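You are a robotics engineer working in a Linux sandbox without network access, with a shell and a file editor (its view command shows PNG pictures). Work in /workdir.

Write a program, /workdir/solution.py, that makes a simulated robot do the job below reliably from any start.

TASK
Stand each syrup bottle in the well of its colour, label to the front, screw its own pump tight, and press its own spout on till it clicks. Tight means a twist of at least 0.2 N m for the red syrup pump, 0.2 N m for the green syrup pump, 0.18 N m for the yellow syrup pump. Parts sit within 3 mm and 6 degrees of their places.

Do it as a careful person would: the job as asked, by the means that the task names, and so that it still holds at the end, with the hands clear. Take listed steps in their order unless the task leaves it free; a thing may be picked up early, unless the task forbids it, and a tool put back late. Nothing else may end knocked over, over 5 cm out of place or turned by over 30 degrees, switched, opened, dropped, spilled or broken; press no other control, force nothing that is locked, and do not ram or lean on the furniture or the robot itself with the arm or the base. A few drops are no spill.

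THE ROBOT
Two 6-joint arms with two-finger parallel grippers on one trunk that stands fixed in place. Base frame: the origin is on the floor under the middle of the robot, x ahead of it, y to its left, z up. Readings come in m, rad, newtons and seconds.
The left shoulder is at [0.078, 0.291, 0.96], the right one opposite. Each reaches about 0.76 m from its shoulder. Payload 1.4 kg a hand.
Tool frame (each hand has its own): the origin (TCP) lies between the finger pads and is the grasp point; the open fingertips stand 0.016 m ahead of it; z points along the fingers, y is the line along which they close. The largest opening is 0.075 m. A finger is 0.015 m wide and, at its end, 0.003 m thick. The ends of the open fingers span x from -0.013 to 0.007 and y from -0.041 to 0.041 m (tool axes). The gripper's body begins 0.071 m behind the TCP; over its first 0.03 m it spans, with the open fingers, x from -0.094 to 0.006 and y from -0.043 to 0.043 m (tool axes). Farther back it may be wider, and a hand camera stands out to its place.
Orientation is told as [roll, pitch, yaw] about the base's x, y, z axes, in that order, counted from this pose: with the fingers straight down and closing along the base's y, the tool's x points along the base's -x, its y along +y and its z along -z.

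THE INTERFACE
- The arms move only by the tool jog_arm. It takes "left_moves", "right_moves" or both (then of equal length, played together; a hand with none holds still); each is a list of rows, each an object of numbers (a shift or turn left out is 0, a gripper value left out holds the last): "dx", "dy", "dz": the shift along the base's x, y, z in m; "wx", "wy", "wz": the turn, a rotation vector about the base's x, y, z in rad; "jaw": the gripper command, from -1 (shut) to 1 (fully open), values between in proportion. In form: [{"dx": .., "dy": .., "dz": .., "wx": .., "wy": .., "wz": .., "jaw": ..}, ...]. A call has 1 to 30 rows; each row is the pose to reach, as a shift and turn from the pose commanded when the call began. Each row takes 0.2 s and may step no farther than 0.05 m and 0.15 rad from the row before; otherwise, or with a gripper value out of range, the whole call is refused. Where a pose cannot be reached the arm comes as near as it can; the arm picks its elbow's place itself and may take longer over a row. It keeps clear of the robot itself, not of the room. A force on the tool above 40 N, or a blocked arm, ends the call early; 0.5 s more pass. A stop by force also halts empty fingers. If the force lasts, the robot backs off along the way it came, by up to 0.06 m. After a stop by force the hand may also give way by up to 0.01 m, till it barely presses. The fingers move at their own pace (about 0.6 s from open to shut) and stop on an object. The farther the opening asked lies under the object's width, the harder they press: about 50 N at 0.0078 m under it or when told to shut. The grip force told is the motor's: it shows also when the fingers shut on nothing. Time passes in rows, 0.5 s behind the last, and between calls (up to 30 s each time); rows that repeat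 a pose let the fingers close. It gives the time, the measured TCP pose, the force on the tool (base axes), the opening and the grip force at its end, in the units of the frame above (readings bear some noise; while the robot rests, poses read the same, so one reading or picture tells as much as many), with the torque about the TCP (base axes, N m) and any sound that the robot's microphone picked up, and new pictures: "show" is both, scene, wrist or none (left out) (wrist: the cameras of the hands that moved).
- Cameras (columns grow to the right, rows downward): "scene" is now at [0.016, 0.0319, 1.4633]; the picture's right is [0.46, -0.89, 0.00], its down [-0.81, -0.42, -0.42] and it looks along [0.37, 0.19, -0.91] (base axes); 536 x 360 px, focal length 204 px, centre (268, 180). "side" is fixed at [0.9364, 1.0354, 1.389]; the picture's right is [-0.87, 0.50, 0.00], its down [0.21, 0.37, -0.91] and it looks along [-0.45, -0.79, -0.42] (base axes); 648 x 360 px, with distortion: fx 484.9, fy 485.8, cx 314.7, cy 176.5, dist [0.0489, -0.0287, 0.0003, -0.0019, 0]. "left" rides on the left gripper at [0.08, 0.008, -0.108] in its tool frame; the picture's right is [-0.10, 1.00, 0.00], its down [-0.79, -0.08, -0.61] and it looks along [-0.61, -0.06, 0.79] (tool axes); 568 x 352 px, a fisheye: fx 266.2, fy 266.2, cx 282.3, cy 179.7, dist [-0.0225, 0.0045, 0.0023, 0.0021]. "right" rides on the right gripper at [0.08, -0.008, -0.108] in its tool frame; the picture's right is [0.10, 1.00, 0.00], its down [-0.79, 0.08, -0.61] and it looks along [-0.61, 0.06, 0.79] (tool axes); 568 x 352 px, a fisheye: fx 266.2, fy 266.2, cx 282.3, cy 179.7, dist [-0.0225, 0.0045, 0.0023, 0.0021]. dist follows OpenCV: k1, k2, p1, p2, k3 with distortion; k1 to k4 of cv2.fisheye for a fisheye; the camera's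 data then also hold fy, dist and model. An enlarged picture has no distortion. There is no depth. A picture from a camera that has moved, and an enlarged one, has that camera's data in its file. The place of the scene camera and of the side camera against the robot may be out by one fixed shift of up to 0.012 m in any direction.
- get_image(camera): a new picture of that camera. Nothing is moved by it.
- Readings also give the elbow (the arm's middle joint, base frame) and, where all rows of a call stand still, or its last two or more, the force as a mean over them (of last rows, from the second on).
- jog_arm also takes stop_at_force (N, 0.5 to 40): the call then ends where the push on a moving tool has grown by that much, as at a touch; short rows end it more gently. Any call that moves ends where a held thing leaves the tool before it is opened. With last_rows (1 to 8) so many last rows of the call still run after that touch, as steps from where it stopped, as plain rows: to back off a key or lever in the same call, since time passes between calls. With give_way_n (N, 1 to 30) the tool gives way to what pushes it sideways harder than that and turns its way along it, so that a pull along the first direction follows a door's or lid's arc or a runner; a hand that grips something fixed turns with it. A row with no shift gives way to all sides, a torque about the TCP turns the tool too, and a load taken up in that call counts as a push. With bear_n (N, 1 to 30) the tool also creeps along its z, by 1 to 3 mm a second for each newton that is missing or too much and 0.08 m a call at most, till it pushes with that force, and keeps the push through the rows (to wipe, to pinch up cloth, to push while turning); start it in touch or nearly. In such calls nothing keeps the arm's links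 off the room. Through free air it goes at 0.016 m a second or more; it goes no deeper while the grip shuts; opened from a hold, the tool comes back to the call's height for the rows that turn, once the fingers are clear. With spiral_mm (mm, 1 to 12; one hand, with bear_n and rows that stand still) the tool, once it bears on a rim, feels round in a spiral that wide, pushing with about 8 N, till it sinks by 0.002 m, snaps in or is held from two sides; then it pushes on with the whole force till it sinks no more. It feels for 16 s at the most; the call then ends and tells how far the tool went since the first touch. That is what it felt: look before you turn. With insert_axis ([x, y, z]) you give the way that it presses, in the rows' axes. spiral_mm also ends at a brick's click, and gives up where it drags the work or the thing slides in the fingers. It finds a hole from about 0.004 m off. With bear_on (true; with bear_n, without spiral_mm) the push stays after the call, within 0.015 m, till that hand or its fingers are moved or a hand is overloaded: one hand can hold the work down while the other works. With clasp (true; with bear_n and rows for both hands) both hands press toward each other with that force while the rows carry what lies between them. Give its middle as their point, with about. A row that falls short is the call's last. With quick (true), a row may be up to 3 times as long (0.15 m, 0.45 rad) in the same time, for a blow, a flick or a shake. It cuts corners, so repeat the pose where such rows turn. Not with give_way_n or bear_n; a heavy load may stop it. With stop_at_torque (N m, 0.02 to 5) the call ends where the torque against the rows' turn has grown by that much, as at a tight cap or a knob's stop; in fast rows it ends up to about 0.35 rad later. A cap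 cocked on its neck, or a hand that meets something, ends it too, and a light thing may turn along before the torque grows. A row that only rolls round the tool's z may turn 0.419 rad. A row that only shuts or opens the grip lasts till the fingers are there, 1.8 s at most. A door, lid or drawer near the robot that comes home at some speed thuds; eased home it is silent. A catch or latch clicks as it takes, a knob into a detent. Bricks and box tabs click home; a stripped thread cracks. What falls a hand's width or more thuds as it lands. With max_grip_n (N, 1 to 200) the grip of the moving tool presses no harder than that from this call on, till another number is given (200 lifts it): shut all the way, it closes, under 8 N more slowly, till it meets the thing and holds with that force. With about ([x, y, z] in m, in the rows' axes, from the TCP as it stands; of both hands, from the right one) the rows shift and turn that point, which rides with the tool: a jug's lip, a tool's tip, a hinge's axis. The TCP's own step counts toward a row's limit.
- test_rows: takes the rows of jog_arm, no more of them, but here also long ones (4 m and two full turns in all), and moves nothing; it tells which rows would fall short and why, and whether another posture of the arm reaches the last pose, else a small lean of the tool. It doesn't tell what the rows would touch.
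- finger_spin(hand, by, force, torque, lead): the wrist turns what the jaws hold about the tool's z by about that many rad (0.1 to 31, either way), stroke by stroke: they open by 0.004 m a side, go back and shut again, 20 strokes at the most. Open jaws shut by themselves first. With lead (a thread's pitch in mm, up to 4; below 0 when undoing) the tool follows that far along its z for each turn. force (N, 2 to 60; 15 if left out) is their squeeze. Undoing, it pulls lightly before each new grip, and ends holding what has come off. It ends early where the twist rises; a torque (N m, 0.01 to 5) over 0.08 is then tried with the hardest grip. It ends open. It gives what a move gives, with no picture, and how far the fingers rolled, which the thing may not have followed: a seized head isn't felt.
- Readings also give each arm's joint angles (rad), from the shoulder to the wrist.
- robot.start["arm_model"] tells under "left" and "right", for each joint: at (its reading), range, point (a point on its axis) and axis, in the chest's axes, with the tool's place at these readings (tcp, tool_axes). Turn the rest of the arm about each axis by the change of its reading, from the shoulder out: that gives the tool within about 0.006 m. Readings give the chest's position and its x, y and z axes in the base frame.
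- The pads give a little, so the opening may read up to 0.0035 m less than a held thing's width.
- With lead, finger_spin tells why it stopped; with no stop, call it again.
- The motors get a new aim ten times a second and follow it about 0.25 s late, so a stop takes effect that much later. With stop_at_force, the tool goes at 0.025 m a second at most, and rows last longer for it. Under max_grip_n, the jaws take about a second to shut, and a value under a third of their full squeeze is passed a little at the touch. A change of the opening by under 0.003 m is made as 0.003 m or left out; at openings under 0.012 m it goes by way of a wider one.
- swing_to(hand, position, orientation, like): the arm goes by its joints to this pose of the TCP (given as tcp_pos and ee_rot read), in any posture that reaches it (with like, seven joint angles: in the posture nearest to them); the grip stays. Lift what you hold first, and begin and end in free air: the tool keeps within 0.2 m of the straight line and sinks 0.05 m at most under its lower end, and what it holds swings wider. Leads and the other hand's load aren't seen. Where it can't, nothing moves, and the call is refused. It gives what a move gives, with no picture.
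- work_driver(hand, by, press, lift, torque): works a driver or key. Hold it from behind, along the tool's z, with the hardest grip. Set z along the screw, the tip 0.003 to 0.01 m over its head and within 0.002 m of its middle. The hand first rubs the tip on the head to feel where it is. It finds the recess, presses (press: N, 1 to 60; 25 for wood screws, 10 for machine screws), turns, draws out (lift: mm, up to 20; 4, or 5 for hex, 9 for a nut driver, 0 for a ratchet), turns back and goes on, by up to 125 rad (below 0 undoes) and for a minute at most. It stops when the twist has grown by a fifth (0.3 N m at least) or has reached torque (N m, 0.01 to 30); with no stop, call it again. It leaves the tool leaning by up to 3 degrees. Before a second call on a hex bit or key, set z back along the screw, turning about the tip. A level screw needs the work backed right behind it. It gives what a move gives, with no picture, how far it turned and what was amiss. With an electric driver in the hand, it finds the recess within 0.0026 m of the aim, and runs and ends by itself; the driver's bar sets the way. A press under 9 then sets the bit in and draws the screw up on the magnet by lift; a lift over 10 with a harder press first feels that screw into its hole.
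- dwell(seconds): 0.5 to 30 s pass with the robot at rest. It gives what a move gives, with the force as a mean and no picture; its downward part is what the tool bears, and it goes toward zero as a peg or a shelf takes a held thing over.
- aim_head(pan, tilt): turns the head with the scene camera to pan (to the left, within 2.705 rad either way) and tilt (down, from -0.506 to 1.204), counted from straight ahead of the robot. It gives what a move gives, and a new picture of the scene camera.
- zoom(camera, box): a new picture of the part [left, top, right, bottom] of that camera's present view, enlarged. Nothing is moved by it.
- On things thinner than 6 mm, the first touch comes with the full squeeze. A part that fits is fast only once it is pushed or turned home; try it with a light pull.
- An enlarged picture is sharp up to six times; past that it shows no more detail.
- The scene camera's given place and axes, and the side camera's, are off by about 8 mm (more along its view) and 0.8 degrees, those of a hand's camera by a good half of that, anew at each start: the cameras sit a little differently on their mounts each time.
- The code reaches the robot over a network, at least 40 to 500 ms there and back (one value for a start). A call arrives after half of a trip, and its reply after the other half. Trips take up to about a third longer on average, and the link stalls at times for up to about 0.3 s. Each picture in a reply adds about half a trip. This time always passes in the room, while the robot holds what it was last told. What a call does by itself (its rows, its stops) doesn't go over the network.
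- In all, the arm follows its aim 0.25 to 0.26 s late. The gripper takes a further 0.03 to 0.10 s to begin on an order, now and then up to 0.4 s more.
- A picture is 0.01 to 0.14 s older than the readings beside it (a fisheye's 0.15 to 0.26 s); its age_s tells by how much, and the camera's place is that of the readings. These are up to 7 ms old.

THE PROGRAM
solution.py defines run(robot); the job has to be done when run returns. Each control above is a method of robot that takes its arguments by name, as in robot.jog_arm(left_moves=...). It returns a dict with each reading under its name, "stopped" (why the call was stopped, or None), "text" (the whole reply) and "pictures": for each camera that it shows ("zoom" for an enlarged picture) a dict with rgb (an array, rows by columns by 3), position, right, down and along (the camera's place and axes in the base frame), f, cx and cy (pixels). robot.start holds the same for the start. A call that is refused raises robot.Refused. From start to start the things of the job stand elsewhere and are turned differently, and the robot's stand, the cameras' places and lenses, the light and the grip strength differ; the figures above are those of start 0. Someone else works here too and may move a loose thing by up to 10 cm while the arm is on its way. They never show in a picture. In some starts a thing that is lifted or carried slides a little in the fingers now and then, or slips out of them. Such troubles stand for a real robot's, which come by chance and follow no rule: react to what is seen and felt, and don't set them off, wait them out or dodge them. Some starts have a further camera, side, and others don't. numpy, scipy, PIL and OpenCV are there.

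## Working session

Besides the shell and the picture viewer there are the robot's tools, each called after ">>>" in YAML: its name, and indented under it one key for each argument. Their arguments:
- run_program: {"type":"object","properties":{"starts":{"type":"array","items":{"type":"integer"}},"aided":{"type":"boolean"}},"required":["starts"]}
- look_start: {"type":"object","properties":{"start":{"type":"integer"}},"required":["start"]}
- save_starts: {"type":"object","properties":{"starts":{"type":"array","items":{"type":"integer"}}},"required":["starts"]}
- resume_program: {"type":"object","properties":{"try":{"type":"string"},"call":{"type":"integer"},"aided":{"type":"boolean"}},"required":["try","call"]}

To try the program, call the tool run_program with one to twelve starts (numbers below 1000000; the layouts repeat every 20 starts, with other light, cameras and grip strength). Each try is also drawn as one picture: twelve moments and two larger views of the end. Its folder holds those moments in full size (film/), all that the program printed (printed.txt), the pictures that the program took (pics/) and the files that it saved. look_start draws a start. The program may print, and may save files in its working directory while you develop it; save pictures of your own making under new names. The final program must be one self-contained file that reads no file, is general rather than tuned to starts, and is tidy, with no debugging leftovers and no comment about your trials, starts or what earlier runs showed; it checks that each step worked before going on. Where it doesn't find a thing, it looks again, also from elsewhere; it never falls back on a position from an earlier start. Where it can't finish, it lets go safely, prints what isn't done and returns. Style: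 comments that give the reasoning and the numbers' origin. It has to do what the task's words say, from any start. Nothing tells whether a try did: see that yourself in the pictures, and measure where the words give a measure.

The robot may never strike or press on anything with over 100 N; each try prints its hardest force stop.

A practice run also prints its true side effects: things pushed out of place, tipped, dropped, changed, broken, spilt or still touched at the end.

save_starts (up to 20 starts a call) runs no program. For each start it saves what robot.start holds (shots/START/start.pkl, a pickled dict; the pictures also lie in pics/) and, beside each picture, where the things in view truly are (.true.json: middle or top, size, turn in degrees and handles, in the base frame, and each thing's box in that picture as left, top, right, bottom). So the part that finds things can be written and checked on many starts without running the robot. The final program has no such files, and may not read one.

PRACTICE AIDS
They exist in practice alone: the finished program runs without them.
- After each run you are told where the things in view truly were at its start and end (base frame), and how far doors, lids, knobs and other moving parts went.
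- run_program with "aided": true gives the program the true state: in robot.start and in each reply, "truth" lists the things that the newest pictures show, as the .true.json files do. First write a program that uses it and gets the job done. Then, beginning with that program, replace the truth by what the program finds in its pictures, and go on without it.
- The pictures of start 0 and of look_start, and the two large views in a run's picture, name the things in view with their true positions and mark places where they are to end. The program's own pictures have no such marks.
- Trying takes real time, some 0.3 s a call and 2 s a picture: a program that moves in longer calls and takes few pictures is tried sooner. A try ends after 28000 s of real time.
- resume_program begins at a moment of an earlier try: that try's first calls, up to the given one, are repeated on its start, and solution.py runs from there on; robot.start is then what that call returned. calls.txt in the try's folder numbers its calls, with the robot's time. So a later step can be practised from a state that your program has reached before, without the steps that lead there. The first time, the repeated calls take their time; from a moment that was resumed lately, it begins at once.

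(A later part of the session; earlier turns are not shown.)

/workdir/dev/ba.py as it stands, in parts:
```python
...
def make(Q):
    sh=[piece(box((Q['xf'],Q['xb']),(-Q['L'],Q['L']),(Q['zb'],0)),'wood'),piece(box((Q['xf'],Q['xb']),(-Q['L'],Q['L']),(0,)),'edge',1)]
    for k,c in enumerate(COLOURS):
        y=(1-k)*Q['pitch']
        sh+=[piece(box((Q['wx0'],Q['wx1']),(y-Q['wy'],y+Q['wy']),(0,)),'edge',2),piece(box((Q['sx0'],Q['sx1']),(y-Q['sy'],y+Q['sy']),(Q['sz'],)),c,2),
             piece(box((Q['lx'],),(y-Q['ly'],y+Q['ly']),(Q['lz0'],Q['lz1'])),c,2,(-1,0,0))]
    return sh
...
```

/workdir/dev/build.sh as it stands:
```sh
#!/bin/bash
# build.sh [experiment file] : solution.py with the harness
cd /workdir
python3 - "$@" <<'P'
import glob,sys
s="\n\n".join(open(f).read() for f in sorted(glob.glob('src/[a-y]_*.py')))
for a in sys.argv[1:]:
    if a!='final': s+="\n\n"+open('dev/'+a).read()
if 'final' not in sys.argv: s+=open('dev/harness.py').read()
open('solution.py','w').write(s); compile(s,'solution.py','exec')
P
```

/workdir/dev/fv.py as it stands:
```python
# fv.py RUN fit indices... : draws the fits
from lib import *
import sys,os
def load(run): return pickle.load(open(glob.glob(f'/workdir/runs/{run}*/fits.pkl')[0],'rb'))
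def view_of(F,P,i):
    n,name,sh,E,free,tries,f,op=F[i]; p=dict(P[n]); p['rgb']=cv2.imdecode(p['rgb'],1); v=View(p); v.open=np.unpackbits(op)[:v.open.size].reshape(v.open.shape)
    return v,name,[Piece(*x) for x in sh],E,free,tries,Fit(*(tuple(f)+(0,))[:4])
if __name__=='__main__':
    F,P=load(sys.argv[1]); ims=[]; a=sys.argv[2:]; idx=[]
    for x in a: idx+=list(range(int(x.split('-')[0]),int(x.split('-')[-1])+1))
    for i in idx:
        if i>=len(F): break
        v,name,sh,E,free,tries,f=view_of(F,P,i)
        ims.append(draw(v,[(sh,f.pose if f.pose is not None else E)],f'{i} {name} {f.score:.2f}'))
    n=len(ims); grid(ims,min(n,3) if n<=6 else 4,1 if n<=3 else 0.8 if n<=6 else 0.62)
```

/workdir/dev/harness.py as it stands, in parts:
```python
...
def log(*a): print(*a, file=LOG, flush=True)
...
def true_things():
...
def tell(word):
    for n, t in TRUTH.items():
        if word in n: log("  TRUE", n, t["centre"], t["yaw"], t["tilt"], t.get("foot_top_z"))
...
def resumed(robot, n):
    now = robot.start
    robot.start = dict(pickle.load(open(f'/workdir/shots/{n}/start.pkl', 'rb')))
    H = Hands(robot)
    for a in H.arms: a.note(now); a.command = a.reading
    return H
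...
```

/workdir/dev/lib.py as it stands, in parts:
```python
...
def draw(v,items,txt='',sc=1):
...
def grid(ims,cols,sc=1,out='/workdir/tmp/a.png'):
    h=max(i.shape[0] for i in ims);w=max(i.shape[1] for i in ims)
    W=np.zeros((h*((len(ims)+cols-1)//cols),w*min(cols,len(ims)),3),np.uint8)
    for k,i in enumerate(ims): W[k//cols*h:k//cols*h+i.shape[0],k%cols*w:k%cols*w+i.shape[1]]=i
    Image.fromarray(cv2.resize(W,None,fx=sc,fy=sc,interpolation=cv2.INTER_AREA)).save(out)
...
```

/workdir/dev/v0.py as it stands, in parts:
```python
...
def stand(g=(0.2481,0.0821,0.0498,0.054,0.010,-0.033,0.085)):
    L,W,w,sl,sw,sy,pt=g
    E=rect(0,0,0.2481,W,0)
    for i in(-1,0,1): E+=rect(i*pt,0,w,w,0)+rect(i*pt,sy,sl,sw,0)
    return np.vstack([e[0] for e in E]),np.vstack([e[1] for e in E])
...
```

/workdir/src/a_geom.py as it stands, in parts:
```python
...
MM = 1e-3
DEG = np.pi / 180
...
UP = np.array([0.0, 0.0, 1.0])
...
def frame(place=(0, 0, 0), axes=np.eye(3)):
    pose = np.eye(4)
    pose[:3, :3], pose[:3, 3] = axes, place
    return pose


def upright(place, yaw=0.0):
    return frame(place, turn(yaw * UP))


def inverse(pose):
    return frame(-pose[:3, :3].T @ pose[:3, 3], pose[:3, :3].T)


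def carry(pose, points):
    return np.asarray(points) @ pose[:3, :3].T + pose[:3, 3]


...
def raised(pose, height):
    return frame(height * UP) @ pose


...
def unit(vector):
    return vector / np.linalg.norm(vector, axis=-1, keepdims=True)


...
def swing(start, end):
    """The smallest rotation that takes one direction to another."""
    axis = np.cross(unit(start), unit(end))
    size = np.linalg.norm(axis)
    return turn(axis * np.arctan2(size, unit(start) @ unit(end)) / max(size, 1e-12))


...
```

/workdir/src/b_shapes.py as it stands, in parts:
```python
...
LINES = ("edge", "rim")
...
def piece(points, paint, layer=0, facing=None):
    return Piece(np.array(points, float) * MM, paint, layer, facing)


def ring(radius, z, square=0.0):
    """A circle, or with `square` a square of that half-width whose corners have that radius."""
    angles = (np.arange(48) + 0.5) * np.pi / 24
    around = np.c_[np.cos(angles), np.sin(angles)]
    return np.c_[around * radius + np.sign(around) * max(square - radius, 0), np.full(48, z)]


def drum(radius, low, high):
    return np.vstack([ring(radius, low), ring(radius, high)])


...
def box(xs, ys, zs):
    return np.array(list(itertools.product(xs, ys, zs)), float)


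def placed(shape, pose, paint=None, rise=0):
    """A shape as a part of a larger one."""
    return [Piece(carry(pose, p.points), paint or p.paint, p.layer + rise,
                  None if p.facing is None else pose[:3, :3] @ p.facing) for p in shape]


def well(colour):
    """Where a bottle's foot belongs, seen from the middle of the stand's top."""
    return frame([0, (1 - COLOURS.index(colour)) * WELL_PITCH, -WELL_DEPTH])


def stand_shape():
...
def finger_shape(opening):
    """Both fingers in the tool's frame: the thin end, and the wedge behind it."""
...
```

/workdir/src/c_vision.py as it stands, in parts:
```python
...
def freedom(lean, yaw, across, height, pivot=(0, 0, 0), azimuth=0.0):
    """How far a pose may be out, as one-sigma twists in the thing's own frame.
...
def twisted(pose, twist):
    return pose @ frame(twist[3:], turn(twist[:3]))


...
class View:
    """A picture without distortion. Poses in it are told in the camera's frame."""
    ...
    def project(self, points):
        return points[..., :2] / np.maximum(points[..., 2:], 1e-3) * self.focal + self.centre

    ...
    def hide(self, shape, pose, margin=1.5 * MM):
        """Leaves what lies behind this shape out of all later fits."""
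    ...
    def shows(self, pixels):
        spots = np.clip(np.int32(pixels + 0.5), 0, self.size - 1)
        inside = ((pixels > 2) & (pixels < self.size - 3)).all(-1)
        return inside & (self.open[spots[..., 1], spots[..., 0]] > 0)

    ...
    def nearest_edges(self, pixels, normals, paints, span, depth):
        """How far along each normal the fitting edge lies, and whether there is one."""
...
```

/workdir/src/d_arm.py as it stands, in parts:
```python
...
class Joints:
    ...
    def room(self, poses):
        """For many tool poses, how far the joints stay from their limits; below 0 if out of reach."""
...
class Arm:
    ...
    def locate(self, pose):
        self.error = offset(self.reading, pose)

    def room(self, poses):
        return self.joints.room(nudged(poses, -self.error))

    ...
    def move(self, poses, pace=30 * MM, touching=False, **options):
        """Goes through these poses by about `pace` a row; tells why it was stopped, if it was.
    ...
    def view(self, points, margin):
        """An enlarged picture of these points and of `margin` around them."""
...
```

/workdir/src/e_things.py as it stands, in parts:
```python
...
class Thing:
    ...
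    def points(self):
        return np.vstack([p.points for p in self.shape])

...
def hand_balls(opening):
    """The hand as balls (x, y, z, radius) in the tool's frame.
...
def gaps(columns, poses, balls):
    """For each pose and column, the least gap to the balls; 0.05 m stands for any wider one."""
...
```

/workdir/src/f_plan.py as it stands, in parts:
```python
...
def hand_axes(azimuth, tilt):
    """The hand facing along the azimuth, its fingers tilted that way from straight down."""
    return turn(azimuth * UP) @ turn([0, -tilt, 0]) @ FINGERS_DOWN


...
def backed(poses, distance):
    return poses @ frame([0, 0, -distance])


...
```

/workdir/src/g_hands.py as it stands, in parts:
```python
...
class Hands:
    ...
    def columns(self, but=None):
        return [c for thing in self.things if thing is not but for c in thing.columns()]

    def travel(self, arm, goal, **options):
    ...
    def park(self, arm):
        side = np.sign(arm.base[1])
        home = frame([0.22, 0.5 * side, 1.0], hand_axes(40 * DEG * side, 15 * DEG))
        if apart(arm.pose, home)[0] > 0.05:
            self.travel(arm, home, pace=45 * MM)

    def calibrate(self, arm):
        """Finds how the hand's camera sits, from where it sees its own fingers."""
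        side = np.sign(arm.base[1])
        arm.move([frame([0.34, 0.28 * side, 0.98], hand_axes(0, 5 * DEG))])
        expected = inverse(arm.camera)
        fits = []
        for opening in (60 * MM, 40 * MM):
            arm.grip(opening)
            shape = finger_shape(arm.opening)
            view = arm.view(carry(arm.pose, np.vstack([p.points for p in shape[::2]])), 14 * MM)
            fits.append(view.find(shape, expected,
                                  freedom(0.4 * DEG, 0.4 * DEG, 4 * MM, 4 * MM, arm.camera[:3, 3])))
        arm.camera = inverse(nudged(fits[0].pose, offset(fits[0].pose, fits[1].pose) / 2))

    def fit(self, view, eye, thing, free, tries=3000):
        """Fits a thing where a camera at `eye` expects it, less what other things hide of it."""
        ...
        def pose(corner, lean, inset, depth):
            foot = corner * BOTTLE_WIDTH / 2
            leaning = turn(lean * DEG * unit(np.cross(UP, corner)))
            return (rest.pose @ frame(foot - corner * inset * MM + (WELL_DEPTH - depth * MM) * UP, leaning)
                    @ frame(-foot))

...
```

View /workdir/start0/pics/000_side.png

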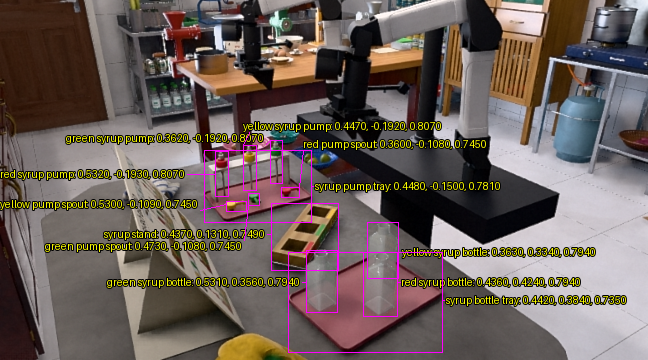

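```bash
cd /workdir; grep -n "fit[0-9]" runs/018_start0/log.txt | cut -c1-170 | head -70
```

```text
3:  fit0 #3 calibrate  f659 score 0.92 shown 0.55 m 0.89 d [-3.63  3.15  2.09] [-0.04 -0.29 -0.45] 0.16s
5:  fit1 #5 calibrate  f827 score 1.00 shown 0.48 m 0.98 d [-3.52  3.17  1.99] [-0.06 -0.28 -0.47] 0.18s
9:  fit2 #9 calibrate  f663 score 0.96 shown 0.51 m 0.94 d [ 1.68  0.9  -1.72] [-0.05  0.14 -0.49] 0.16s
11:  fit3 #11 calibrate  f838 score 0.98 shown 0.47 m 0.97 d [ 1.68  0.8  -1.64] [-0.2   0.11 -0.67] 0.15s
14:  fit4 #15 fit the yellow bottle f618 score 1.00 shown 1.00 m 0.77 d [-15.14  -3.55 -11.05] [0.22 5.43 0.56] 0.36s
16:  fit5 #17 fit the yellow bottle f647 score 1.00 shown 1.00 m 0.78 d [-0.04  1.19  2.41] [ 0.19 -0.06 -0.08] 0.26s
19:  fit6 #20 fit the yellow bottle f487 score 1.00 shown 1.00 m 0.75 d [-0.08  0.75 -0.35] [-0.07  0.08  0.13] 0.22s
22:  fit7 #23 check_load the yellow bottle f485 score 1.00 shown 0.86 m 0.58 d [0.33 0.07 0.49] [ 0.09 -0.22 -0.15] 0.24s
24:  fit8 #25 check_load the yellow bottle f325 score 1.00 shown 0.86 m 0.56 d [ 0.07 -0.22  0.17] [-0.17 -0.14 -0.08] 0.19s
25:  fit9 #25 fit the stand f325 score 0.83 shown 0.69 m 0.91 d [-9.37 15.5   1.89] [ 2.66  1.49 -0.32] 0.43s
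27:  fit10 #27 check_load the yellow bottle f363 score 1.00 shown 0.86 m 0.57 d [-0.12 -0.1  -0.14] [-0.01  0.18 -0.27] 0.18s
28:  fit11 #27 fit the stand f363 score 0.79 shown 0.71 m 0.91 d [-0.6   1.33  0.07] [0.17 0.08 0.24] 0.25s
30:  fit12 #29 check_load the yellow bottle f373 score 1.00 shown 0.86 m 0.54 d [-0.07 -0.08  0.23] [-0.11 -0.14  0.01] 0.20s
31:  fit13 #29 fit the stand f373 score 0.79 shown 0.75 m 0.90 d [ 1.37 -2.16  0.62] [ 0.06 -0.11 -0.26] 0.29s
41:  fit14 #34 check_load the yellow bottle f373 score 1.00 shown 0.83 m 0.83 d [ 0.11  0.2  -0.17] [0.14 0.1  0.23] 0.17s
42:  fit15 #34 fit the stand f373 score 0.82 shown 0.61 m 0.91 d [-1.79 -0.19  2.39] [-0.4   0.04  0.18] 0.23s
46:  fit16 #37 fit the stand f408 score 0.83 shown 0.94 m 0.91 d [-0.19 -0.05  1.  ] [-0.1  -0.08 -0.09] 0.33s
47:  fit17 #37 fit the yellow bottle f408 score 0.98 shown 1.00 m 0.81 d [ 1.09 -0.18 -0.08] [-0.07 -0.24  0.78] 0.14s
52:  fit18 #40 fit the yellow pump f916 score 0.91 shown 1.00 m 0.87 d [ 1.27 -1.38 -8.52] [-0.67  3.09 -0.  ] 0.21s
54:  fit19 #42 fit the yellow pump f1093 score 0.80 shown 1.00 m 0.86 d [-1.73 -2.99  0.85] [0.31 0.2  0.  ] 0.17s
57:  fit20 #45 fit the yellow pump f840 score 0.68 shown 1.00 m 0.80 d [-1.38 -1.41  1.01] [ 0.27 -0.1   0.  ] 0.16s
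62:  fit21 #50 check_load the yellow pump f531 score 0.83 shown 0.79 m 0.77 d [-0.18 -0.03  0.59] [-0.3  -0.84 -0.  ] 0.13s
64:  fit22 #52 check_load the yellow pump f448 score 0.86 shown 0.78 m 0.91 d [ 0.04  0.01 -0.04] [0.08 0.16 0.  ] 0.13s
65:  fit23 #52 fit the stand f448 score 0.94 shown 0.63 m 0.95 d [0.97 7.3  5.54] [ 1.04 -1.36  4.61] 0.43s
66:  fit24 #52 fit the yellow bottle f448 score 0.99 shown 0.73 m 0.91 d [-1.15  0.14  0.07] [0.01 0.11 0.06] 0.12s
68:  fit25 #54 check_load the yellow pump f502 score 1.00 shown 0.79 m 0.91 d [ 0.03 -0.   -0.14] [-0.01  0.33 -0.  ] 0.11s
69:  fit26 #54 fit the stand f502 score 1.00 shown 0.70 m 0.94 d [ 0.41 -0.62  2.2 ] [-0.06 -0.08 -0.05] 0.32s
70:  fit27 #54 fit the yellow bottle f502 score 1.00 shown 0.79 m 0.89 d [-0.07 -0.33 -0.06] [0.02 0.26 0.33] 0.12s
72:  fit28 #56 check_load the yellow pump f501 score 0.93 shown 0.78 m 0.91 d [0.16 0.   0.12] [ 0.06 -0.66 -0.  ] 0.13s
73:  fit29 #56 fit the stand f501 score 1.00 shown 0.70 m 0.95 d [-0.12 -0.37  0.64] [ 0.09 -0.04  0.03] 0.33s
74:  fit30 #56 fit the yellow bottle f501 score 0.99 shown 0.76 m 0.89 d [ 0.05  0.01 -0.04] [-0.02  0.25  0.25] 0.12s
76:  fit31 #58 check_load the yellow pump f488 score 0.79 shown 0.68 m 0.86 d [-0.2   0.02 -0.02] [-0.01  0.42 -0.  ] 0.12s
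77:  fit32 #58 fit the stand f488 score 0.98 shown 0.67 m 0.92 d [-0.65 -0.25 -2.04] [-0.06 -0.03  0.01] 0.29s
78:  fit33 #58 fit the yellow bottle f488 score 0.92 shown 1.00 m 0.77 d [-0.   -0.64 -0.05] [-0.15  0.18  0.12] 0.13s
81:  fit34 #60 check_load the yellow pump f482 score 0.93 shown 0.67 m 0.92 d [ 0.03  0.06 -0.04] [0.06 0.14 0.  ] 0.12s
82:  fit35 #60 fit the stand f482 score 1.00 shown 0.69 m 0.94 d [-0.61 -0.38 -0.54] [-0.01 -0.03  0.05] 0.30s
83:  fit36 #60 fit the yellow bottle f482 score 0.94 shown 0.82 m 0.83 d [ 0.02 -0.02  0.02] [-0.18  0.13  0.01] 0.14s
86:  fit37 #62 check_load the yellow pump f481 score 0.98 shown 0.68 m 0.92 d [ 0.1  -0.06 -0.08] [-0.07  0.04  0.  ] 0.12s
87:  fit38 #62 fit the stand f481 score 1.00 shown 0.69 m 0.94 d [-0.6  -0.13 -0.12] [0.07 0.24 0.07] 0.31s
88:  fit39 #62 fit the yellow bottle f481 score 0.91 shown 0.67 m 0.80 d [-0.07  0.03 -0.03] [-0.02 -0.02  0.04] 0.11s
100:  fit40 #69 fit the stand f560 score 1.00 shown 1.00 m 0.95 d [2.13 1.67 0.18] [ 0.38  0.14 -0.23] 0.49s
101:  fit41 #69 fit the yellow pump f560 score 0.91 shown 1.00 m 0.87 d [1.09 2.58 0.45] [-0.06  0.41 -0.  ] 0.13s
116:  fit42 #71 fit the stand f414 score 0.97 shown 1.00 m 0.92 d [-5.39  2.17  0.17] [ 0.39  1.28 -0.19] 0.57s
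117:  fit43 #71 fit the yellow pump f414 score 1.00 shown 1.00 m 0.92 d [-0.37  1.38  0.19] [-0.18  0.16 -0.  ] 0.12s
119:  fit44 #73 fit the yellow pump f1113 score 0.94 shown 1.00 m 0.86 d [0.22 2.81 0.87] [-1.08  0.86  0.  ] 0.19s
122:  fit45 #76 fit the yellow pump f845 score 0.98 shown 1.00 m 0.89 d [-1.12 -1.27  0.84] [-0.22  0.24  0.  ] 0.17s
134:  fit46 #86 fit the yellow pump f854 score 0.95 shown 1.00 m 0.89 d [-0.47 -3.39 -0.55] [0.11 0.11 0.  ] 0.14s
145:  fit47 #93 fit the yellow pump f845 score 0.97 shown 1.00 m 0.92 d [-0.12 -0.08 -0.4 ] [ 0.07 -0.03 -0.  ] 0.15s
156:  fit48 #100 fit the yellow pump f844 score 1.00 shown 1.00 m 0.93 d [-0.19  1.1  -0.6 ] [0.  0.1 0. ] 0.15s
167:  fit49 #107 fit the yellow pump f839 score 1.00 shown 1.00 m 0.92 d [ 0.02 -0.61 -0.33] [-0.02 -0.15  0.  ] 0.14s
178:  fit50 #114 fit the yellow pump f840 score 0.92 shown 1.00 m 0.87 d [ 0.61 -0.34 -1.02] [-0.12  0.01 -0.  ] 0.15s
189:  fit51 #121 fit the yellow pump f844 score 0.96 shown 1.00 m 0.90 d [-0.04  0.29 -0.39] [0.12 0.02 0.  ] 0.15s
200:  fit52 #128 fit the yellow pump f839 score 0.99 shown 1.00 m 0.93 d [-0.41  0.56 -0.24] [ 0.04 -0.03  0.  ] 0.14s
211:  fit53 #135 fit the yellow pump f841 score 1.00 shown 1.00 m 0.92 d [ 0.45 -0.74 -1.28] [-0.2   0.06 -0.  ] 0.16s
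222:  fit54 #142 fit the yellow pump f836 score 1.00 shown 1.00 m 0.89 d [-0.19 -0.18 -0.35] [ 0.1  -0.07  0.  ] 0.16s
233:  fit55 #149 fit the yellow pump f833 score 0.93 shown 1.00 m 0.89 d [-0.04  0.63 -0.53] [-0.02  0.01 -0.  ] 0.23s
244:  fit56 #156 fit the yellow pump f844 score 0.97 shown 1.00 m 0.90 d [-0.32 -0.29 -0.2 ] [ 0.09  0.05 -0.  ] 0.16s
255:  fit57 #163 fit the yellow pump f851 score 0.98 shown 1.00 m 0.92 d [-0.01  0.25 -0.26] [ 0.02 -0.1  -0.  ] 0.17s
266:  fit58 #170 fit the yellow pump f838 score 1.00 shown 1.00 m 0.91 d [ 0.15 -0.21 -1.34] [-0.14  0.01 -0.  ] 0.15s
277:  fit59 #177 fit the yellow pump f844 score 0.98 shown 1.00 m 0.89 d [ 0.08  0.02 -0.39] [0.02 0.01 0.  ] 0.14s
288:  fit60 #184 fit the yellow pump f845 score 0.98 shown 1.00 m 0.90 d [-0.39  0.14 -0.25] [ 0.12 -0.03  0.  ] 0.14s
299:  fit61 #191 fit the yellow pump f841 score 0.99 shown 1.00 m 0.92 d [ 0.25  0.28 -0.96] [-0.21 -0.01 -0.  ] 0.15s
```

```bash
cd /workdir/dev; cat > gba.py <<'E'
# general bundle adjustment: make(Q, tag) -> shape in the view's reference frame
from fv import *
def outline2(shape, eye, step):
    lens = swing(UP, unit(np.vstack([p.points for p in shape]) - eye).mean(0))
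    def flat(points):
        rays = (points - eye) @ lens
        return rays[:, :2] / np.maximum(rays[:, 2:], 1e-3)
    loops = []; n0=0
    for p in shape:
        if p.facing is None or unit(eye - p.points.mean(0)) @ p.facing > 0.15:
            hull = cv2.convexHull(np.float32(flat(p.points) * 1e3), returnPoints=False)[:, 0]
            idx=np.r_[hull, hull[0]]; loop = p.points[idx]; corners = flat(loop)
            outward = unit(np.diff(corners, axis=0) @ [[0, -1], [1, 0]] + 1e-12)
            loops.append((p, loop, outward, (outward * corners[1:]).sum(1), idx+n0))
        n0+=len(p.points)
    P,T,A,B,Fr,paints=[],[],[],[],[],[]
    for p, loop, _, _, idx in loops:
        if p.paint == "cover": continue
        run = np.r_[0, np.cumsum(np.linalg.norm(np.diff(loop, axis=0), axis=1))]
        stops = np.arange(step / 2, run[-1], step); side = np.searchsorted(run, stops) - 1
        along = unit(loop[side + 1] - loop[side]); spots = loop[side] + along * (stops - run[side])[:, None]
        seen = np.ones(len(spots), bool); margin = 0.5 * MM / np.linalg.norm(spots.mean(0) - eye)
        for other, _, outward, reach, _ in loops:
            if other is not p and other.layer >= p.layer and other.paint not in LINES:
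                seen &= (flat(spots) @ outward.T - reach).max(1) > margin
        P.append(spots[seen]); T.append(along[seen]); A.append(idx[side][seen]); B.append(idx[side+1][seen]); Fr.append(((stops-run[side])/(run[side+1]-run[side]))[seen]); paints+=[p.paint]*seen.sum()
    return np.vstack(P),np.vstack(T),np.concatenate(A),np.concatenate(B),np.concatenate(Fr),np.array(paints)
def adjust(data,make,Q,fixed=(),spans=(10,7,5,4,3,3),prior={},step=1.5*MM):
    """data: [view, tag, pose]"""
    keys=[k for k in Q if k not in fixed]; Q0=dict(Q)
    for span in spans:
        cache={}; obs=[]
        for v,tag,T in data:
            if tag not in cache:
                sh=make(Q,tag); base=np.vstack([p.points for p in sh])
                cache[tag]=sh,np.stack([(np.vstack([p.points for p in make(dict(Q,**{k:Q[k]+.01}),tag)])-base)/.01 for k in keys],-1)
            sh,D=cache[tag]
            pts,tg,a,b,fr,pa=outline2(sh,inverse(T)[:3,3],step)
            px=v.project(carry(T,pts)); nm=unit((v.project(carry(T,pts+1e-4*tg))-px)@[[0,-1],[1,0]]+1e-12)
            s=v.shows(px)&(carry(T,pts)[:,2]>0.02); pts,px,nm,pa,a,b,fr=(x[s] for x in (pts,px,nm,pa,a,b,fr))
            off,s=v.nearest_edges(px,nm,pa,span,np.median(carry(T,pts)[:,2])); pts,px,nm,pa,a,b,fr,off=(x[s] for x in (pts,px,nm,pa,a,b,fr,off))
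            obs.append((pts,nm,(nm*px).sum(1)+off,D[a]*(1-fr)[:,None,None]+D[b]*fr[:,None,None],pa))
        dq=np.zeros(len(keys)); pw=np.array([1/prior.get(k,3.)**2 for k in keys])
        for inner in range(6):
            A=np.diag(pw); b=pw*(np.array([Q0[k]-Q[k] for k in keys])-dq); st=[]; allm=[]
            for d,(pts,nm,tg,J,pa) in zip(data,obs):
                v,T=d[0],d[2]; p=pts+J@dq; seen=carry(T,p); miss=tg-(nm*v.project(seen)).sum(1); allm.append(miss)
                pull=np.c_[nm,-(nm*seen[:,:2]).sum(1)/seen[:,2]]; pull=(pull*v.focal/seen[:,2:])@T[:3,:3]
                S=np.c_[np.cross(p,pull),pull]; G=np.einsum('na,nak->nk',pull,J)
                w=1/(1+(miss/(span/3))**2)/np.where(pa=='glass',4,1)
                Hh=np.linalg.inv(S.T*w@S+np.diag([1e3]*3+[1e2]*3)); C=S.T*w@G; g=S.T*w@miss
                A+=G.T*w@G-C.T@Hh@C; b+=G.T*w@miss-C.T@Hh@g; st.append((Hh,C,g))
            x=np.linalg.solve(A,b); dq+=x
            for d,(Hh,C,g) in zip(data,st): d[2]=twisted(d[2],Hh@(g-C@x))
        for n,k in enumerate(keys): Q[k]+=dq[n]
    sd=np.sqrt(np.diag(np.linalg.inv(A)))
    print('median miss %.2f'%np.median(abs(np.concatenate(allm))),' '.join('%s=%.2f(%.2f)'%(k,Q[k],s) for k,s in zip(keys,sd)))
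    return Q
E
python3 fv.py 018 43 45 21; sed -n 1,3p ../runs/020_start0/log.txt | cut -c1-100; grep -n "fit[0-9]" ../runs/020_start0/log.txt | cut -c1-140 | head -30
```

```text
  #1 t371 r n6 to [  2.31 -30.44  84.66] [0. 0. 0.]  at [382.2  42.6 944.6] w45.8 F [1.3, 0.6, 0.4] 
  #2 t374 r n15 to [ -41.75 -322.62   33.76] [-12.65  10.39 -89.07]  at [ 340.2 -279.8  979.8] w45.8
  #3 t376 r n3 to [0. 0. 0.] [0. 0. 0.]  at [ 339.  -280.3  979.8] w59.8 F [-0.6, 0.6, -0.1] T [0.02
4:  fit0 #4 calibrate  f666 score 0.96 shown 0.51 m 0.94 d [ 1.8   0.9  -1.95] [-0.06  0.12 -0.49] 0.14s
6:  fit1 #6 calibrate  f838 score 0.99 shown 0.47 m 0.97 d [ 1.68  0.8  -1.65] [-0.2   0.1  -0.68] 0.14s
13:  fit2 #10 fit the yellow spout f895 score 0.96 shown 1.00 m 0.86 d [  5.37  10.43 -17.54] [1.75 3.55 0.98] 0.24s
15:  fit3 #12 fit the yellow spout f1031 score 0.83 shown 1.00 m 0.82 d [2.1  0.91 1.15] [0.08 0.21 0.79] 0.15s
18:  fit4 #15 fit the yellow spout f836 score 0.73 shown 0.94 m 0.77 d [ 4.34 -2.83  1.19] [-0.02  0.37  0.47] 0.15s
27:  fit5 #24 check_load the yellow spout f915 score 0.59 shown 0.65 m 0.63 d [-2.62  4.66 -1.18] [-0.94  0.32 -3.09] 0.09s
29:  fit6 #26 check_load the yellow spout f325 score 0.59 shown 0.65 m 0.67 d [-0.52  0.83  0.25] [-0.1   0.11  1.04] 0.07s
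30:  fit7 #26 fit the stand f325 score 0.61 shown 0.36 m 0.87 d [ 5.6  -8.19 11.54] [-0.38 -1.23 -1.67] 0.31s
31:  fit8 #26 fit the yellow pump f325 score 0.89 shown 1.00 m 0.85 d [ 1.93 -1.11 -0.66] [-0.07  0.03 -0.  ] 0.09s
33:  fit9 #28 check_load the yellow spout f659 score 0.63 shown 0.66 m 0.69 d [-1.62  1.47  0.39] [-0.4   0.67 -0.87] 0.09s
34:  fit10 #28 fit the yellow pump f659 score 0.89 shown 1.00 m 0.77 d [-9.45 -5.79 -9.02] [-0.26  1.36  0.  ] 0.10s
36:  fit11 #30 check_load the yellow spout f692 score 0.65 shown 0.65 m 0.71 d [-0.72  0.46  0.18] [-0.2   0.35  0.02] 0.08s
37:  fit12 #30 fit the yellow pump f692 score 0.83 shown 0.96 m 0.85 d [0.37 0.16 0.52] [-0.17  0.53 -0.  ] 0.09s
40:  fit13 #32 check_load the yellow spout f669 score 0.68 shown 0.65 m 0.73 d [-0.08  0.06  0.02] [-0.19  0.04 -0.23] 0.10s
41:  fit14 #32 fit the yellow pump f669 score 0.83 shown 0.96 m 0.86 d [-0.25 -0.25 -0.39] [-0.07  0.23  0.  ] 0.11s
46:  fit15 #34 check_load the yellow spout f669 score 0.66 shown 0.66 m 0.71 d [-0.1   0.07  0.04] [-0.08  0.06 -0.04] 0.08s
47:  fit16 #34 fit the yellow pump f669 score 0.82 shown 0.95 m 0.86 d [-0.18  0.36  0.01] [0.09 0.05 0.  ] 0.10s
52:  fit17 #36 check_load the yellow spout f666 score 0.66 shown 0.66 m 0.71 d [-0.1   0.06  0.03] [-0.04  0.06 -0.01] 0.09s
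53:  fit18 #36 fit the yellow pump f666 score 0.81 shown 0.94 m 0.85 d [ 0.86  0.67 -0.11] [-0.07  0.54 -0.  ] 0.10s
58:  fit19 #38 check_load the yellow spout f652 score 0.68 shown 0.65 m 0.71 d [ 0.24 -0.16 -0.07] [-0.04 -0.14 -0.08] 0.09s
59:  fit20 #38 fit the yellow pump f652 score 0.79 shown 0.94 m 0.82 d [ 2.59  0.23 -0.09] [-0.13  1.67 -0.  ] 0.13s
64:  fit21 #40 check_load the yellow spout f648 score 0.65 shown 0.65 m 0.70 d [-0.06  0.09  0.05] [0.13 0.04 0.04] 0.09s
65:  fit22 #40 fit the yellow pump f648 score 0.78 shown 0.94 m 0.81 d [ 2.22 -0.12  0.34] [ 0.2   1.76 -0.  ] 0.10s
70:  fit23 #42 check_load the yellow spout f634 score 0.62 shown 0.66 m 0.69 d [-0.03  0.   -0.02] [0.07 0.14 0.45] 0.09s
71:  fit24 #42 fit the yellow pump f634 score 0.79 shown 0.94 m 0.78 d [3.89 0.21 0.76] [0.19 2.14 0.  ] 0.11s
76:  fit25 #44 check_load the yellow spout f614 score 0.62 shown 0.65 m 0.68 d [-0.05  0.05 -0.01] [ 0.21  0.18 -0.01] 0.08s
77:  fit26 #44 fit the yellow pump f614 score 0.02 shown 0.97 m 0.18 d [-0.61  0.65  0.71] [-0.23  0.13 -0.  ] 0.10s
```

View /workdir/tmp/a.png

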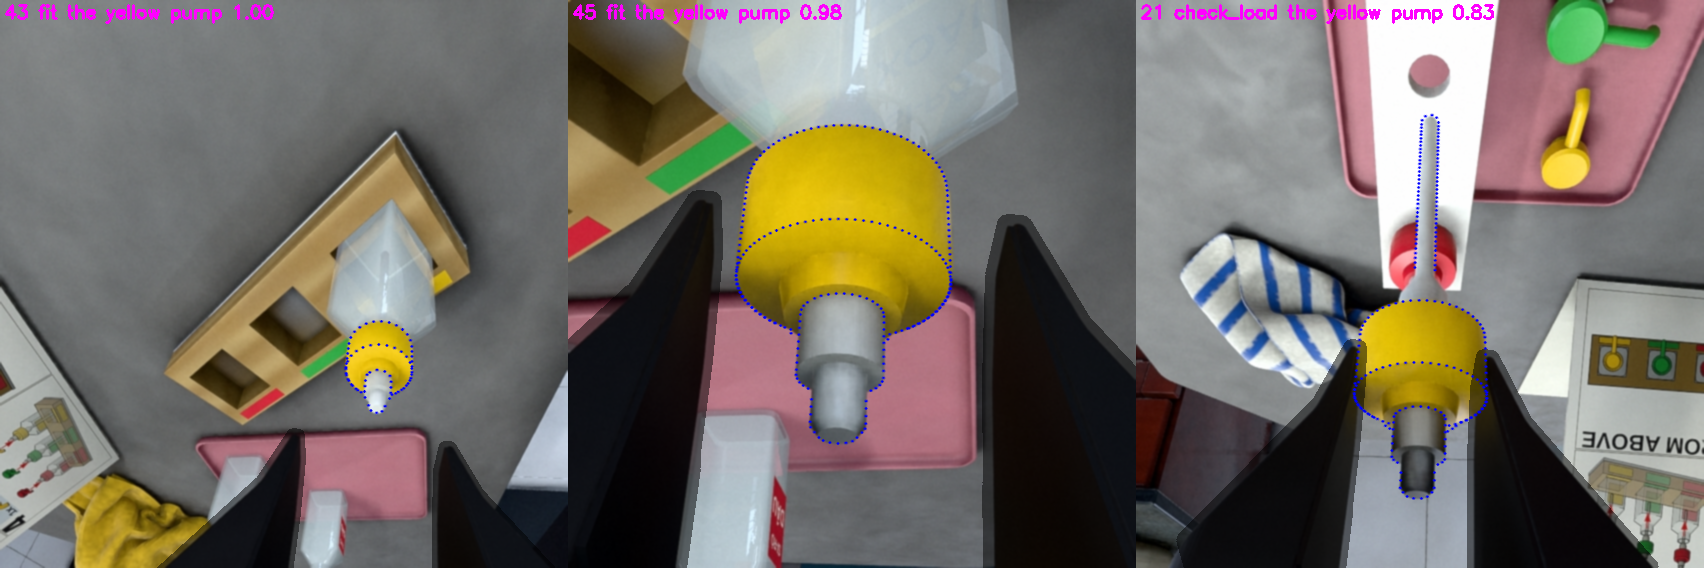

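```bash
cd /workdir; cat > dev/x8.py <<'E'
SHOTS=[]
def multi(H,thing,stand,tag,top):
    for arm in H.arms:
        for o in H.arms:
            if o is not arm: H.park(o)
        mid=np.arctan2(*(thing.pose[:2,3]-arm.base[:2])[::-1]); n=0
        for az,tilt,back in ((-60,35,50),(-30,55,50),(-30,15,40),(10,30,25),(40,55,40),(70,30,50)):
            g=backed(frame(thing.pose[:3,3]+top*UP,hand_axes(mid+az*DEG,tilt*DEG)),back*MM)
            if arm.room(g[None])[0]<8*DEG or gaps(H.columns(),g[None],hand_balls(0.075)).min()<0.012: continue
            try: H.travel(arm,g,opening=0.075)
            except Setback as e: log(e); continue
            v=arm.view(np.vstack([carry(t.pose,t.points) for t in (thing,stand)]),25*MM); v.hide(finger_shape(arm.opening),inverse(arm.camera))
            f=H.fit(v,arm.pose@arm.camera,stand,freedom(2.5*DEG,4*DEG,11*MM,8*MM),12000)
            if f.score<0.5: continue
            arm.locate(stand.pose@inverse(f.pose)@inverse(arm.camera))
            w=arm.view(carry(thing.pose,thing.points),22*MM); w.hide(finger_shape(arm.opening),inverse(arm.camera))
            SHOTS.append((tag,arm.side,f.pose,[(x.picture_,np.packbits(x.open)) for x in (v,w)]))
    pickle.dump(SHOTS,open('shots.pkl','wb'))
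def experiment(robot):
    H=resumed(robot,0); arm=H.arms[1]
    arm.move([backed(arm.pose,0.09)])
    for arm in H.arms[::-1]:
        H.calibrate(arm); H.park(arm)
    robot.aim_head(pan=0.2,tilt=1.0)
    th=true_things(); H.things=list(th.values()); stand=th['stand']; c='yellow'
    th['rack'].pose=upright([0.447,-0.192,0.833],0)
    b=th['bottle',c]; p=th['pump',c]; s=th['spout',c]; b.seat=stand; p.seat=b; b.pose=stand.pose@well(c); p.pose=raised(b.pose,0.105)
    tell('')
    multi(H,p,stand,'pump',0.03)
    for arm in H.arms: H.park(arm)
E
python3 - <<'E'
import re
p='/workdir/src/g_hands.py'; s=open(p).read()
s=s.replace("""        arm.move([frame([0.34, 0.28 * side, 0.98], hand_axes(0, 5 * DEG))])
""","""        self.travel(arm, frame([0.34, 0.28 * side, 0.98], hand_axes(0, 5 * DEG)))
""") if 0 else s
open(p,'w').write(s)
E
dev/build.sh x8.py
```

```text
(no output)
```

>>> resume_program:
  try: "018_start0"
  call: 192
  aided: true

```text
start 0: the program ran to its end; ended at 392 s after 14 calls; force stops 0; side effects: none; picture: runs/022_start0/film.png
truly, at the start (base frame, m): syrup stand middle [0.437, 0.131, 0.749], turned -140.0 degrees; red syrup bottle middle [0.436, 0.424, 0.794], turned -83.0 degrees; green syrup bottle middle [0.531, 0.356, 0.794], turned -83.0 degrees; yellow syrup bottle middle [0.363, 0.334, 0.794], turned -83.0 degrees; red syrup pump middle [0.532, -0.193, 0.807], turned -90.0 degrees; red pump spout middle [0.36, -0.108, 0.745], turned -90.0 degrees; green syrup pump middle [0.362, -0.192, 0.807], turned -90.0 degrees; green pump spout middle [0.473, -0.108, 0.745], turned 173.0 degrees; yellow syrup pump middle [0.447, -0.192, 0.807], turned -90.0 degrees; yellow pump spout middle [0.53, -0.109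, 0.745], turned -90.0 degrees; syrup bottle tray middle [0.442, 0.384, 0.735], turned -83.0 degrees; syrup pump tray middle [0.448, -0.15, 0.781], turned -90.0 degrees
truly, at the end (base frame, m): syrup stand middle [0.437, 0.131, 0.749], turned -140.0 degrees; red syrup bottle middle [0.436, 0.424, 0.794], turned -83.0 degrees; green syrup bottle middle [0.531, 0.356, 0.794], turned -83.0 degrees; yellow syrup bottle middle [0.372, 0.076, 0.799], turned -142.0 degrees; red syrup pump middle [0.533, -0.193, 0.807], turned -90.0 degrees; red pump spout middle [0.361, -0.108, 0.745], turned -90.0 degrees; green syrup pump middle [0.363, -0.192, 0.807], turned -90.0 degrees; green pump spout middle [0.473, -0.108, 0.745], turned 173.0 degrees; yellow syrup pump middle [0.372, 0.076, 0.818], turned -31.0 degrees; yellow pump spout middle [0.531, -0.109, 0.745], turned -90.0 degrees; syrup bottle tray middle [0.442, 0.384, 0.735], turned -83.0 degrees
CRASH       ~~~~^^^^^^^^^^^^
  File "solution.py", line 1076, in experiment
    tell('')
    ~~~~^^^^
  File "solution.py", line 1139, in tell
    if word in n: log("  TRUE", n, t["centre"], t["yaw"], t["tilt"], t.get("foot_top_z"))
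                                                ~^^^^^^^
KeyError: 'yaw'
```

```bash
cd /workdir; sed -i 's/t\["centre"\], t\["yaw"\], t\["tilt"\], t.get("foot_top_z"))/t.get("centre"), t.get("yaw"), t.get("tilt"), t.get("foot_top_z"), {k: v for k, v in t.items() if k not in "name centre yaw tilt foot_top_z box size".split()} or "")/' dev/harness.py; dev/build.sh x8.py
```

```text
(no output)
```

>>> resume_program:
  try: "018_start0"
  call: 192
  aided: true

```text
start 0: the program ran to its end; ended at 454 s after 52 calls; force stops 0; side effects: none; picture: runs/023_start0/film.png
truly, at the start (base frame, m): syrup stand middle [0.437, 0.131, 0.749], turned -140.0 degrees; red syrup bottle middle [0.436, 0.424, 0.794], turned -83.0 degrees; green syrup bottle middle [0.531, 0.356, 0.794], turned -83.0 degrees; yellow syrup bottle middle [0.363, 0.334, 0.794], turned -83.0 degrees; red syrup pump middle [0.532, -0.193, 0.807], turned -90.0 degrees; red pump spout middle [0.36, -0.108, 0.745], turned -90.0 degrees; green syrup pump middle [0.362, -0.192, 0.807], turned -90.0 degrees; green pump spout middle [0.473, -0.108, 0.745], turned 173.0 degrees; yellow syrup pump middle [0.447, -0.192, 0.807], turned -90.0 degrees; yellow pump spout middle [0.53, -0.109, 0.745], turned -90.0 degrees; syrup bottle tray middle [0.442, 0.384, 0.735], turned -83.0 degrees; syrup pump tray middle [0.448, -0.15, 0.781], turned -90.0 degrees
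truly, at the end (base frame, m): syrup stand middle [0.437, 0.131, 0.749], turned -140.0 degrees; red syrup bottle middle [0.436, 0.424, 0.794], turned -83.0 degrees; green syrup bottle middle [0.531, 0.356, 0.794], turned -83.0 degrees; yellow syrup bottle middle [0.372, 0.076, 0.799], turned -142.0 degrees; red syrup pump middle [0.533, -0.193, 0.807], turned -90.0 degrees; red pump spout middle [0.361, -0.108, 0.745], turned -90.0 degrees; green syrup pump middle [0.363, -0.192, 0.807], turned -90.0 degrees; green pump spout middle [0.473, -0.108, 0.745], turned 173.0 degrees; yellow syrup pump middle [0.372, 0.076, 0.818], turned -31.0 degrees; yellow pump spout middle [0.531, -0.109, 0.745], turned -90.0 degrees; syrup bottle tray middle [0.442, 0.384, 0.735], turned -83.0 degrees
```

```bash
cd /workdir/dev; grep -E "TRUE|fit" ../runs/023_start0/log.txt | cut -c1-200
cat > gb1.py <<'E'
from gba import *
def mk(pic,op):
    p=dict(pic); p['rgb']=cv2.imdecode(p['rgb'],1); v=View(p); v.open=np.unpackbits(op)[:v.open.size].reshape(v.open.shape); return v
import gba
S=[]
for r in sys.argv[1:]: S+=pickle.load(open(glob.glob(f'/workdir/runs/{r}*/shots.pkl')[0],'rb'))
Q=dict(bx=0.,by=0.,byaw=-2.,bh=24.,br=8.,bs=88.3,nr=13.,nz=102.,px=0.,py=0.,pz=105.,cr=17.,ch=18.2,ur=10.,uh=24.,wr=6.5,wh=34.5,sr=4.,sh=42.5,tr=2.8,th=44.,lw=17.,l0=37.,l1=81.2)
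def make(Q,tag):
    q=type('q',(),Q); c='yellow'
    B=well(c)@upright([q.bx*MM,q.by*MM,0],q.byaw*DEG)
    bottle=[piece(np.vstack([ring(q.br,28,q.bh),ring(q.br,q.bs,q.bh),ring(q.nr,q.nz)]),'glass'),piece(drum(q.nr,q.nz,105),'cover'),piece(box((-24.2,),(-q.lw,q.lw),(q.l0,q.l1)),c,2,(-1,0,0))]
    pump=[piece(drum(q.cr,0,q.ch),c,1),piece(drum(q.ur,q.ch,q.uh),c,1),piece(ring(q.cr,q.ch),'edge',2),piece(drum(q.wr,q.uh,q.wh),'white',2),piece(np.vstack([drum(q.sr,q.wh,q.sh),ring(q.tr,q.th)]),'white',2)]
    return stand_shape()+placed(bottle,B,rise=3)+placed(pump,B@frame(np.array([q.px,q.py,q.pz])*MM),rise=6)
class Pair:
    pass
data=[]
for tag,side,T,pics in S:
    data.append([[mk(*x) for x in pics],tag,T])
Q=adjust(data,make,Q,fixed=('px','py'))
grid([draw(d[0][1],[(make(Q,d[1]),d[2])]) for d in data[:6]],3,0.8)
E
python3 - <<'E'
p='/workdir/dev/gba.py'; s=open(p).read()
a=s.index("            pts,tg,a,b,fr,pa=outline2"); b=s.index("        dq=np.zeros")
s=s[:a]+'''            O=outline2(sh,inverse(T)[:3,3],step); parts=[]; used=np.zeros(len(O[0]),bool)
            for w in (v[::-1] if isinstance(v,list) else [v]):
                pts,tg,a,b,fr,pa=O
                px=w.project(carry(T,pts)); nm=unit((w.project(carry(T,pts+1e-4*tg))-px)@[[0,-1],[1,0]]+1e-12)
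                s=w.shows(px)&(carry(T,pts)[:,2]>0.02)&~used&((px>12)&(px<w.size-12)).all(1); used|=s; pts,px,nm,pa,a,b,fr=(x[s] for x in (pts,px,nm,pa,a,b,fr))
                if len(pts)<3: continue
                off,s=w.nearest_edges(px,nm,pa,span,np.median(carry(T,pts)[:,2])); pts,px,nm,pa,a,b,fr,off=(x[s] for x in (pts,px,nm,pa,a,b,fr,off))
                parts.append((pts,nm,(nm*(px-w.centre)).sum(1)+off,D[a]*(1-fr)[:,None,None]+D[b]*fr[:,None,None],pa,np.full(len(pts),w.focal)))
            obs.append([np.concatenate(x) for x in zip(*parts)])
'''+s[b:]
s=s.replace("(pts,nm,tg,J,pa) in zip","(pts,nm,tg,J,pa,foc) in zip").replace("miss=tg-(nm*v.project(seen)).sum(1)","miss=tg-(nm*seen[:,:2]/seen[:,2:]).sum(1)*foc").replace("pull*v.focal/seen","pull*foc[:,None]/seen")
open(p,'w').write(s)
E
python3 gb1.py 023
```

```text
  fit0 #4 calibrate  f666 score 0.96 shown 0.51 m 0.95 d [ 1.8   0.9  -1.95] [-0.07  0.12 -0.48] 0.14s
  fit1 #6 calibrate  f838 score 0.99 shown 0.47 m 0.97 d [ 1.68  0.8  -1.66] [-0.2   0.1  -0.68] 0.13s
  fit2 #10 calibrate  f652 score 0.89 shown 0.56 m 0.87 d [-3.58  3.12  2.05] [-0.05 -0.27 -0.48] 0.15s
  fit3 #12 calibrate  f821 score 0.98 shown 0.49 m 0.97 d [-3.69  3.11  2.3 ] [-0.06 -0.26 -0.49] 0.14s
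  TRUE syrup stand [0.437, 0.131, 0.749] -140.0 0 [0.73, 0.767] 
  TRUE red syrup bottle [0.436, 0.424, 0.794] -83.0 0 [0.734, 0.854] 
  TRUE green syrup bottle [0.531, 0.356, 0.794] -83.0 0 [0.734, 0.854] 
  TRUE yellow syrup bottle [0.372, 0.076, 0.799] -142.0 0 [0.739, 0.859] 
  TRUE red syrup pump [0.533, -0.193, 0.807] -90.0 0 [0.738, 0.877] 
  TRUE red pump spout [0.361, -0.108, 0.745] -90.0 0 [0.734, 0.756] 
  TRUE green syrup pump [0.363, -0.192, 0.807] -90.0 0 [0.738, 0.877] 
  TRUE green pump spout [0.473, -0.108, 0.745] 173.0 0 [0.734, 0.756] 
  TRUE yellow syrup pump [0.372, 0.076, 0.818] -31.0 0 [0.749, 0.888] 
  TRUE yellow pump spout [0.531, -0.109, 0.745] -90.0 0 [0.734, 0.756] 
  TRUE syrup pump tray [0.448, -0.15, 0.781] -90.0 0 [0.73, 0.833] 
  TRUE syrup bottle tray [0.442, 0.384, 0.735] -83.0 0 [0.73, 0.741] 
  TRUE syrup bar leaflet [0.774, 0.134, 0.863] -95.0 0 [0.73, 0.995] 
  TRUE striped tea towel [0.721, -0.282, 0.753] None None None {'corners': [[0.765, -0.164, 0.731], [0.622, -0.336, 0.743], [0.67, -0.39, 0.74], [0.765, -0.164, 0.731]], 'top_z': 0.796, 'own_corners':
  fit4 #16 fit the stand f394 score 0.68 shown 0.43 m 0.87 d [-16.    -3.66 -10.81] [-3.1   4.14  0.01] 0.46s
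  fit5 #19 fit the stand f368 score 0.59 shown 0.48 m 0.85 d [ 5.18  0.97 -5.63] [-0.27 -0.09  0.12] 0.39s
  fit6 #22 fit the stand f401 score 0.85 shown 0.73 m 0.87 d [-7.99  4.99 10.42] [1.35 0.66 0.03] 0.35s
  fit7 #25 fit the stand f401 score 0.84 shown 1.00 m 0.92 d [ 2.    1.92 -3.55] [ 0.42 -0.05  0.02] 0.43s
  fit8 #28 fit the stand f393 score 0.80 shown 0.96 m 0.88 d [ 1.37  9.72 -0.5 ] [1.38 0.25 0.3 ] 0.42s
  fit9 #31 fit the stand f658 score 1.00 shown 0.91 m 0.92 d [-5.36 -2.71  6.85] [-0.81  0.19 -0.06] 0.51s
  fit10 #35 fit the stand f412 score 0.82 shown 1.00 m 0.91 d [  4.02 -11.3   -8.12] [-3.96  0.05  3.75] 0.45s
  fit11 #38 fit the stand f570 score 1.00 shown 0.79 m 0.94 d [5.69 6.64 0.4 ] [ 0.98 -1.99 -0.1 ] 0.43s
  fit12 #41 fit the stand f551 score 1.00 shown 0.86 m 0.96 d [-9.59 -0.37  4.79] [0.61 3.   0.53] 0.42s
  fit13 #44 fit the stand f483 score 1.00 shown 0.94 m 0.96 d [-1.19  5.82  2.38] [ 1.66 -0.08  0.36] 0.43s
  fit14 #47 fit the stand f370 score 0.97 shown 0.96 m 0.91 d [-1.17  5.87  6.01] [ 2.37 -0.82 -0.84] 0.47s
  fit15 #50 fit the stand f414 score 0.96 shown 0.97 m 0.93 d [-8.65 -2.93 -0.32] [-1.2   2.05  0.22] 0.49s
median miss 0.20 bx=0.00(0.02) by=0.10(0.02) byaw=-1.82(0.05) bh=24.09(0.03) br=7.31(0.13) bs=88.02(0.07) nr=11.53(0.86) nz=104.46(0.87) pz=105.16(0.03) cr=16.61(0.01) ch=18.06(0.02) ur=9.09(0.05) uh=24.07(0.02) wr=6.51(0.01) wh=34.07(0.04) sr=4.04(0.02) sh=41.96(0.10) tr=2.78(0.07) th=43.70(0.05) lw=16.89(0.03) l0=38.34(0.07) l1=81.85(0.04)
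```

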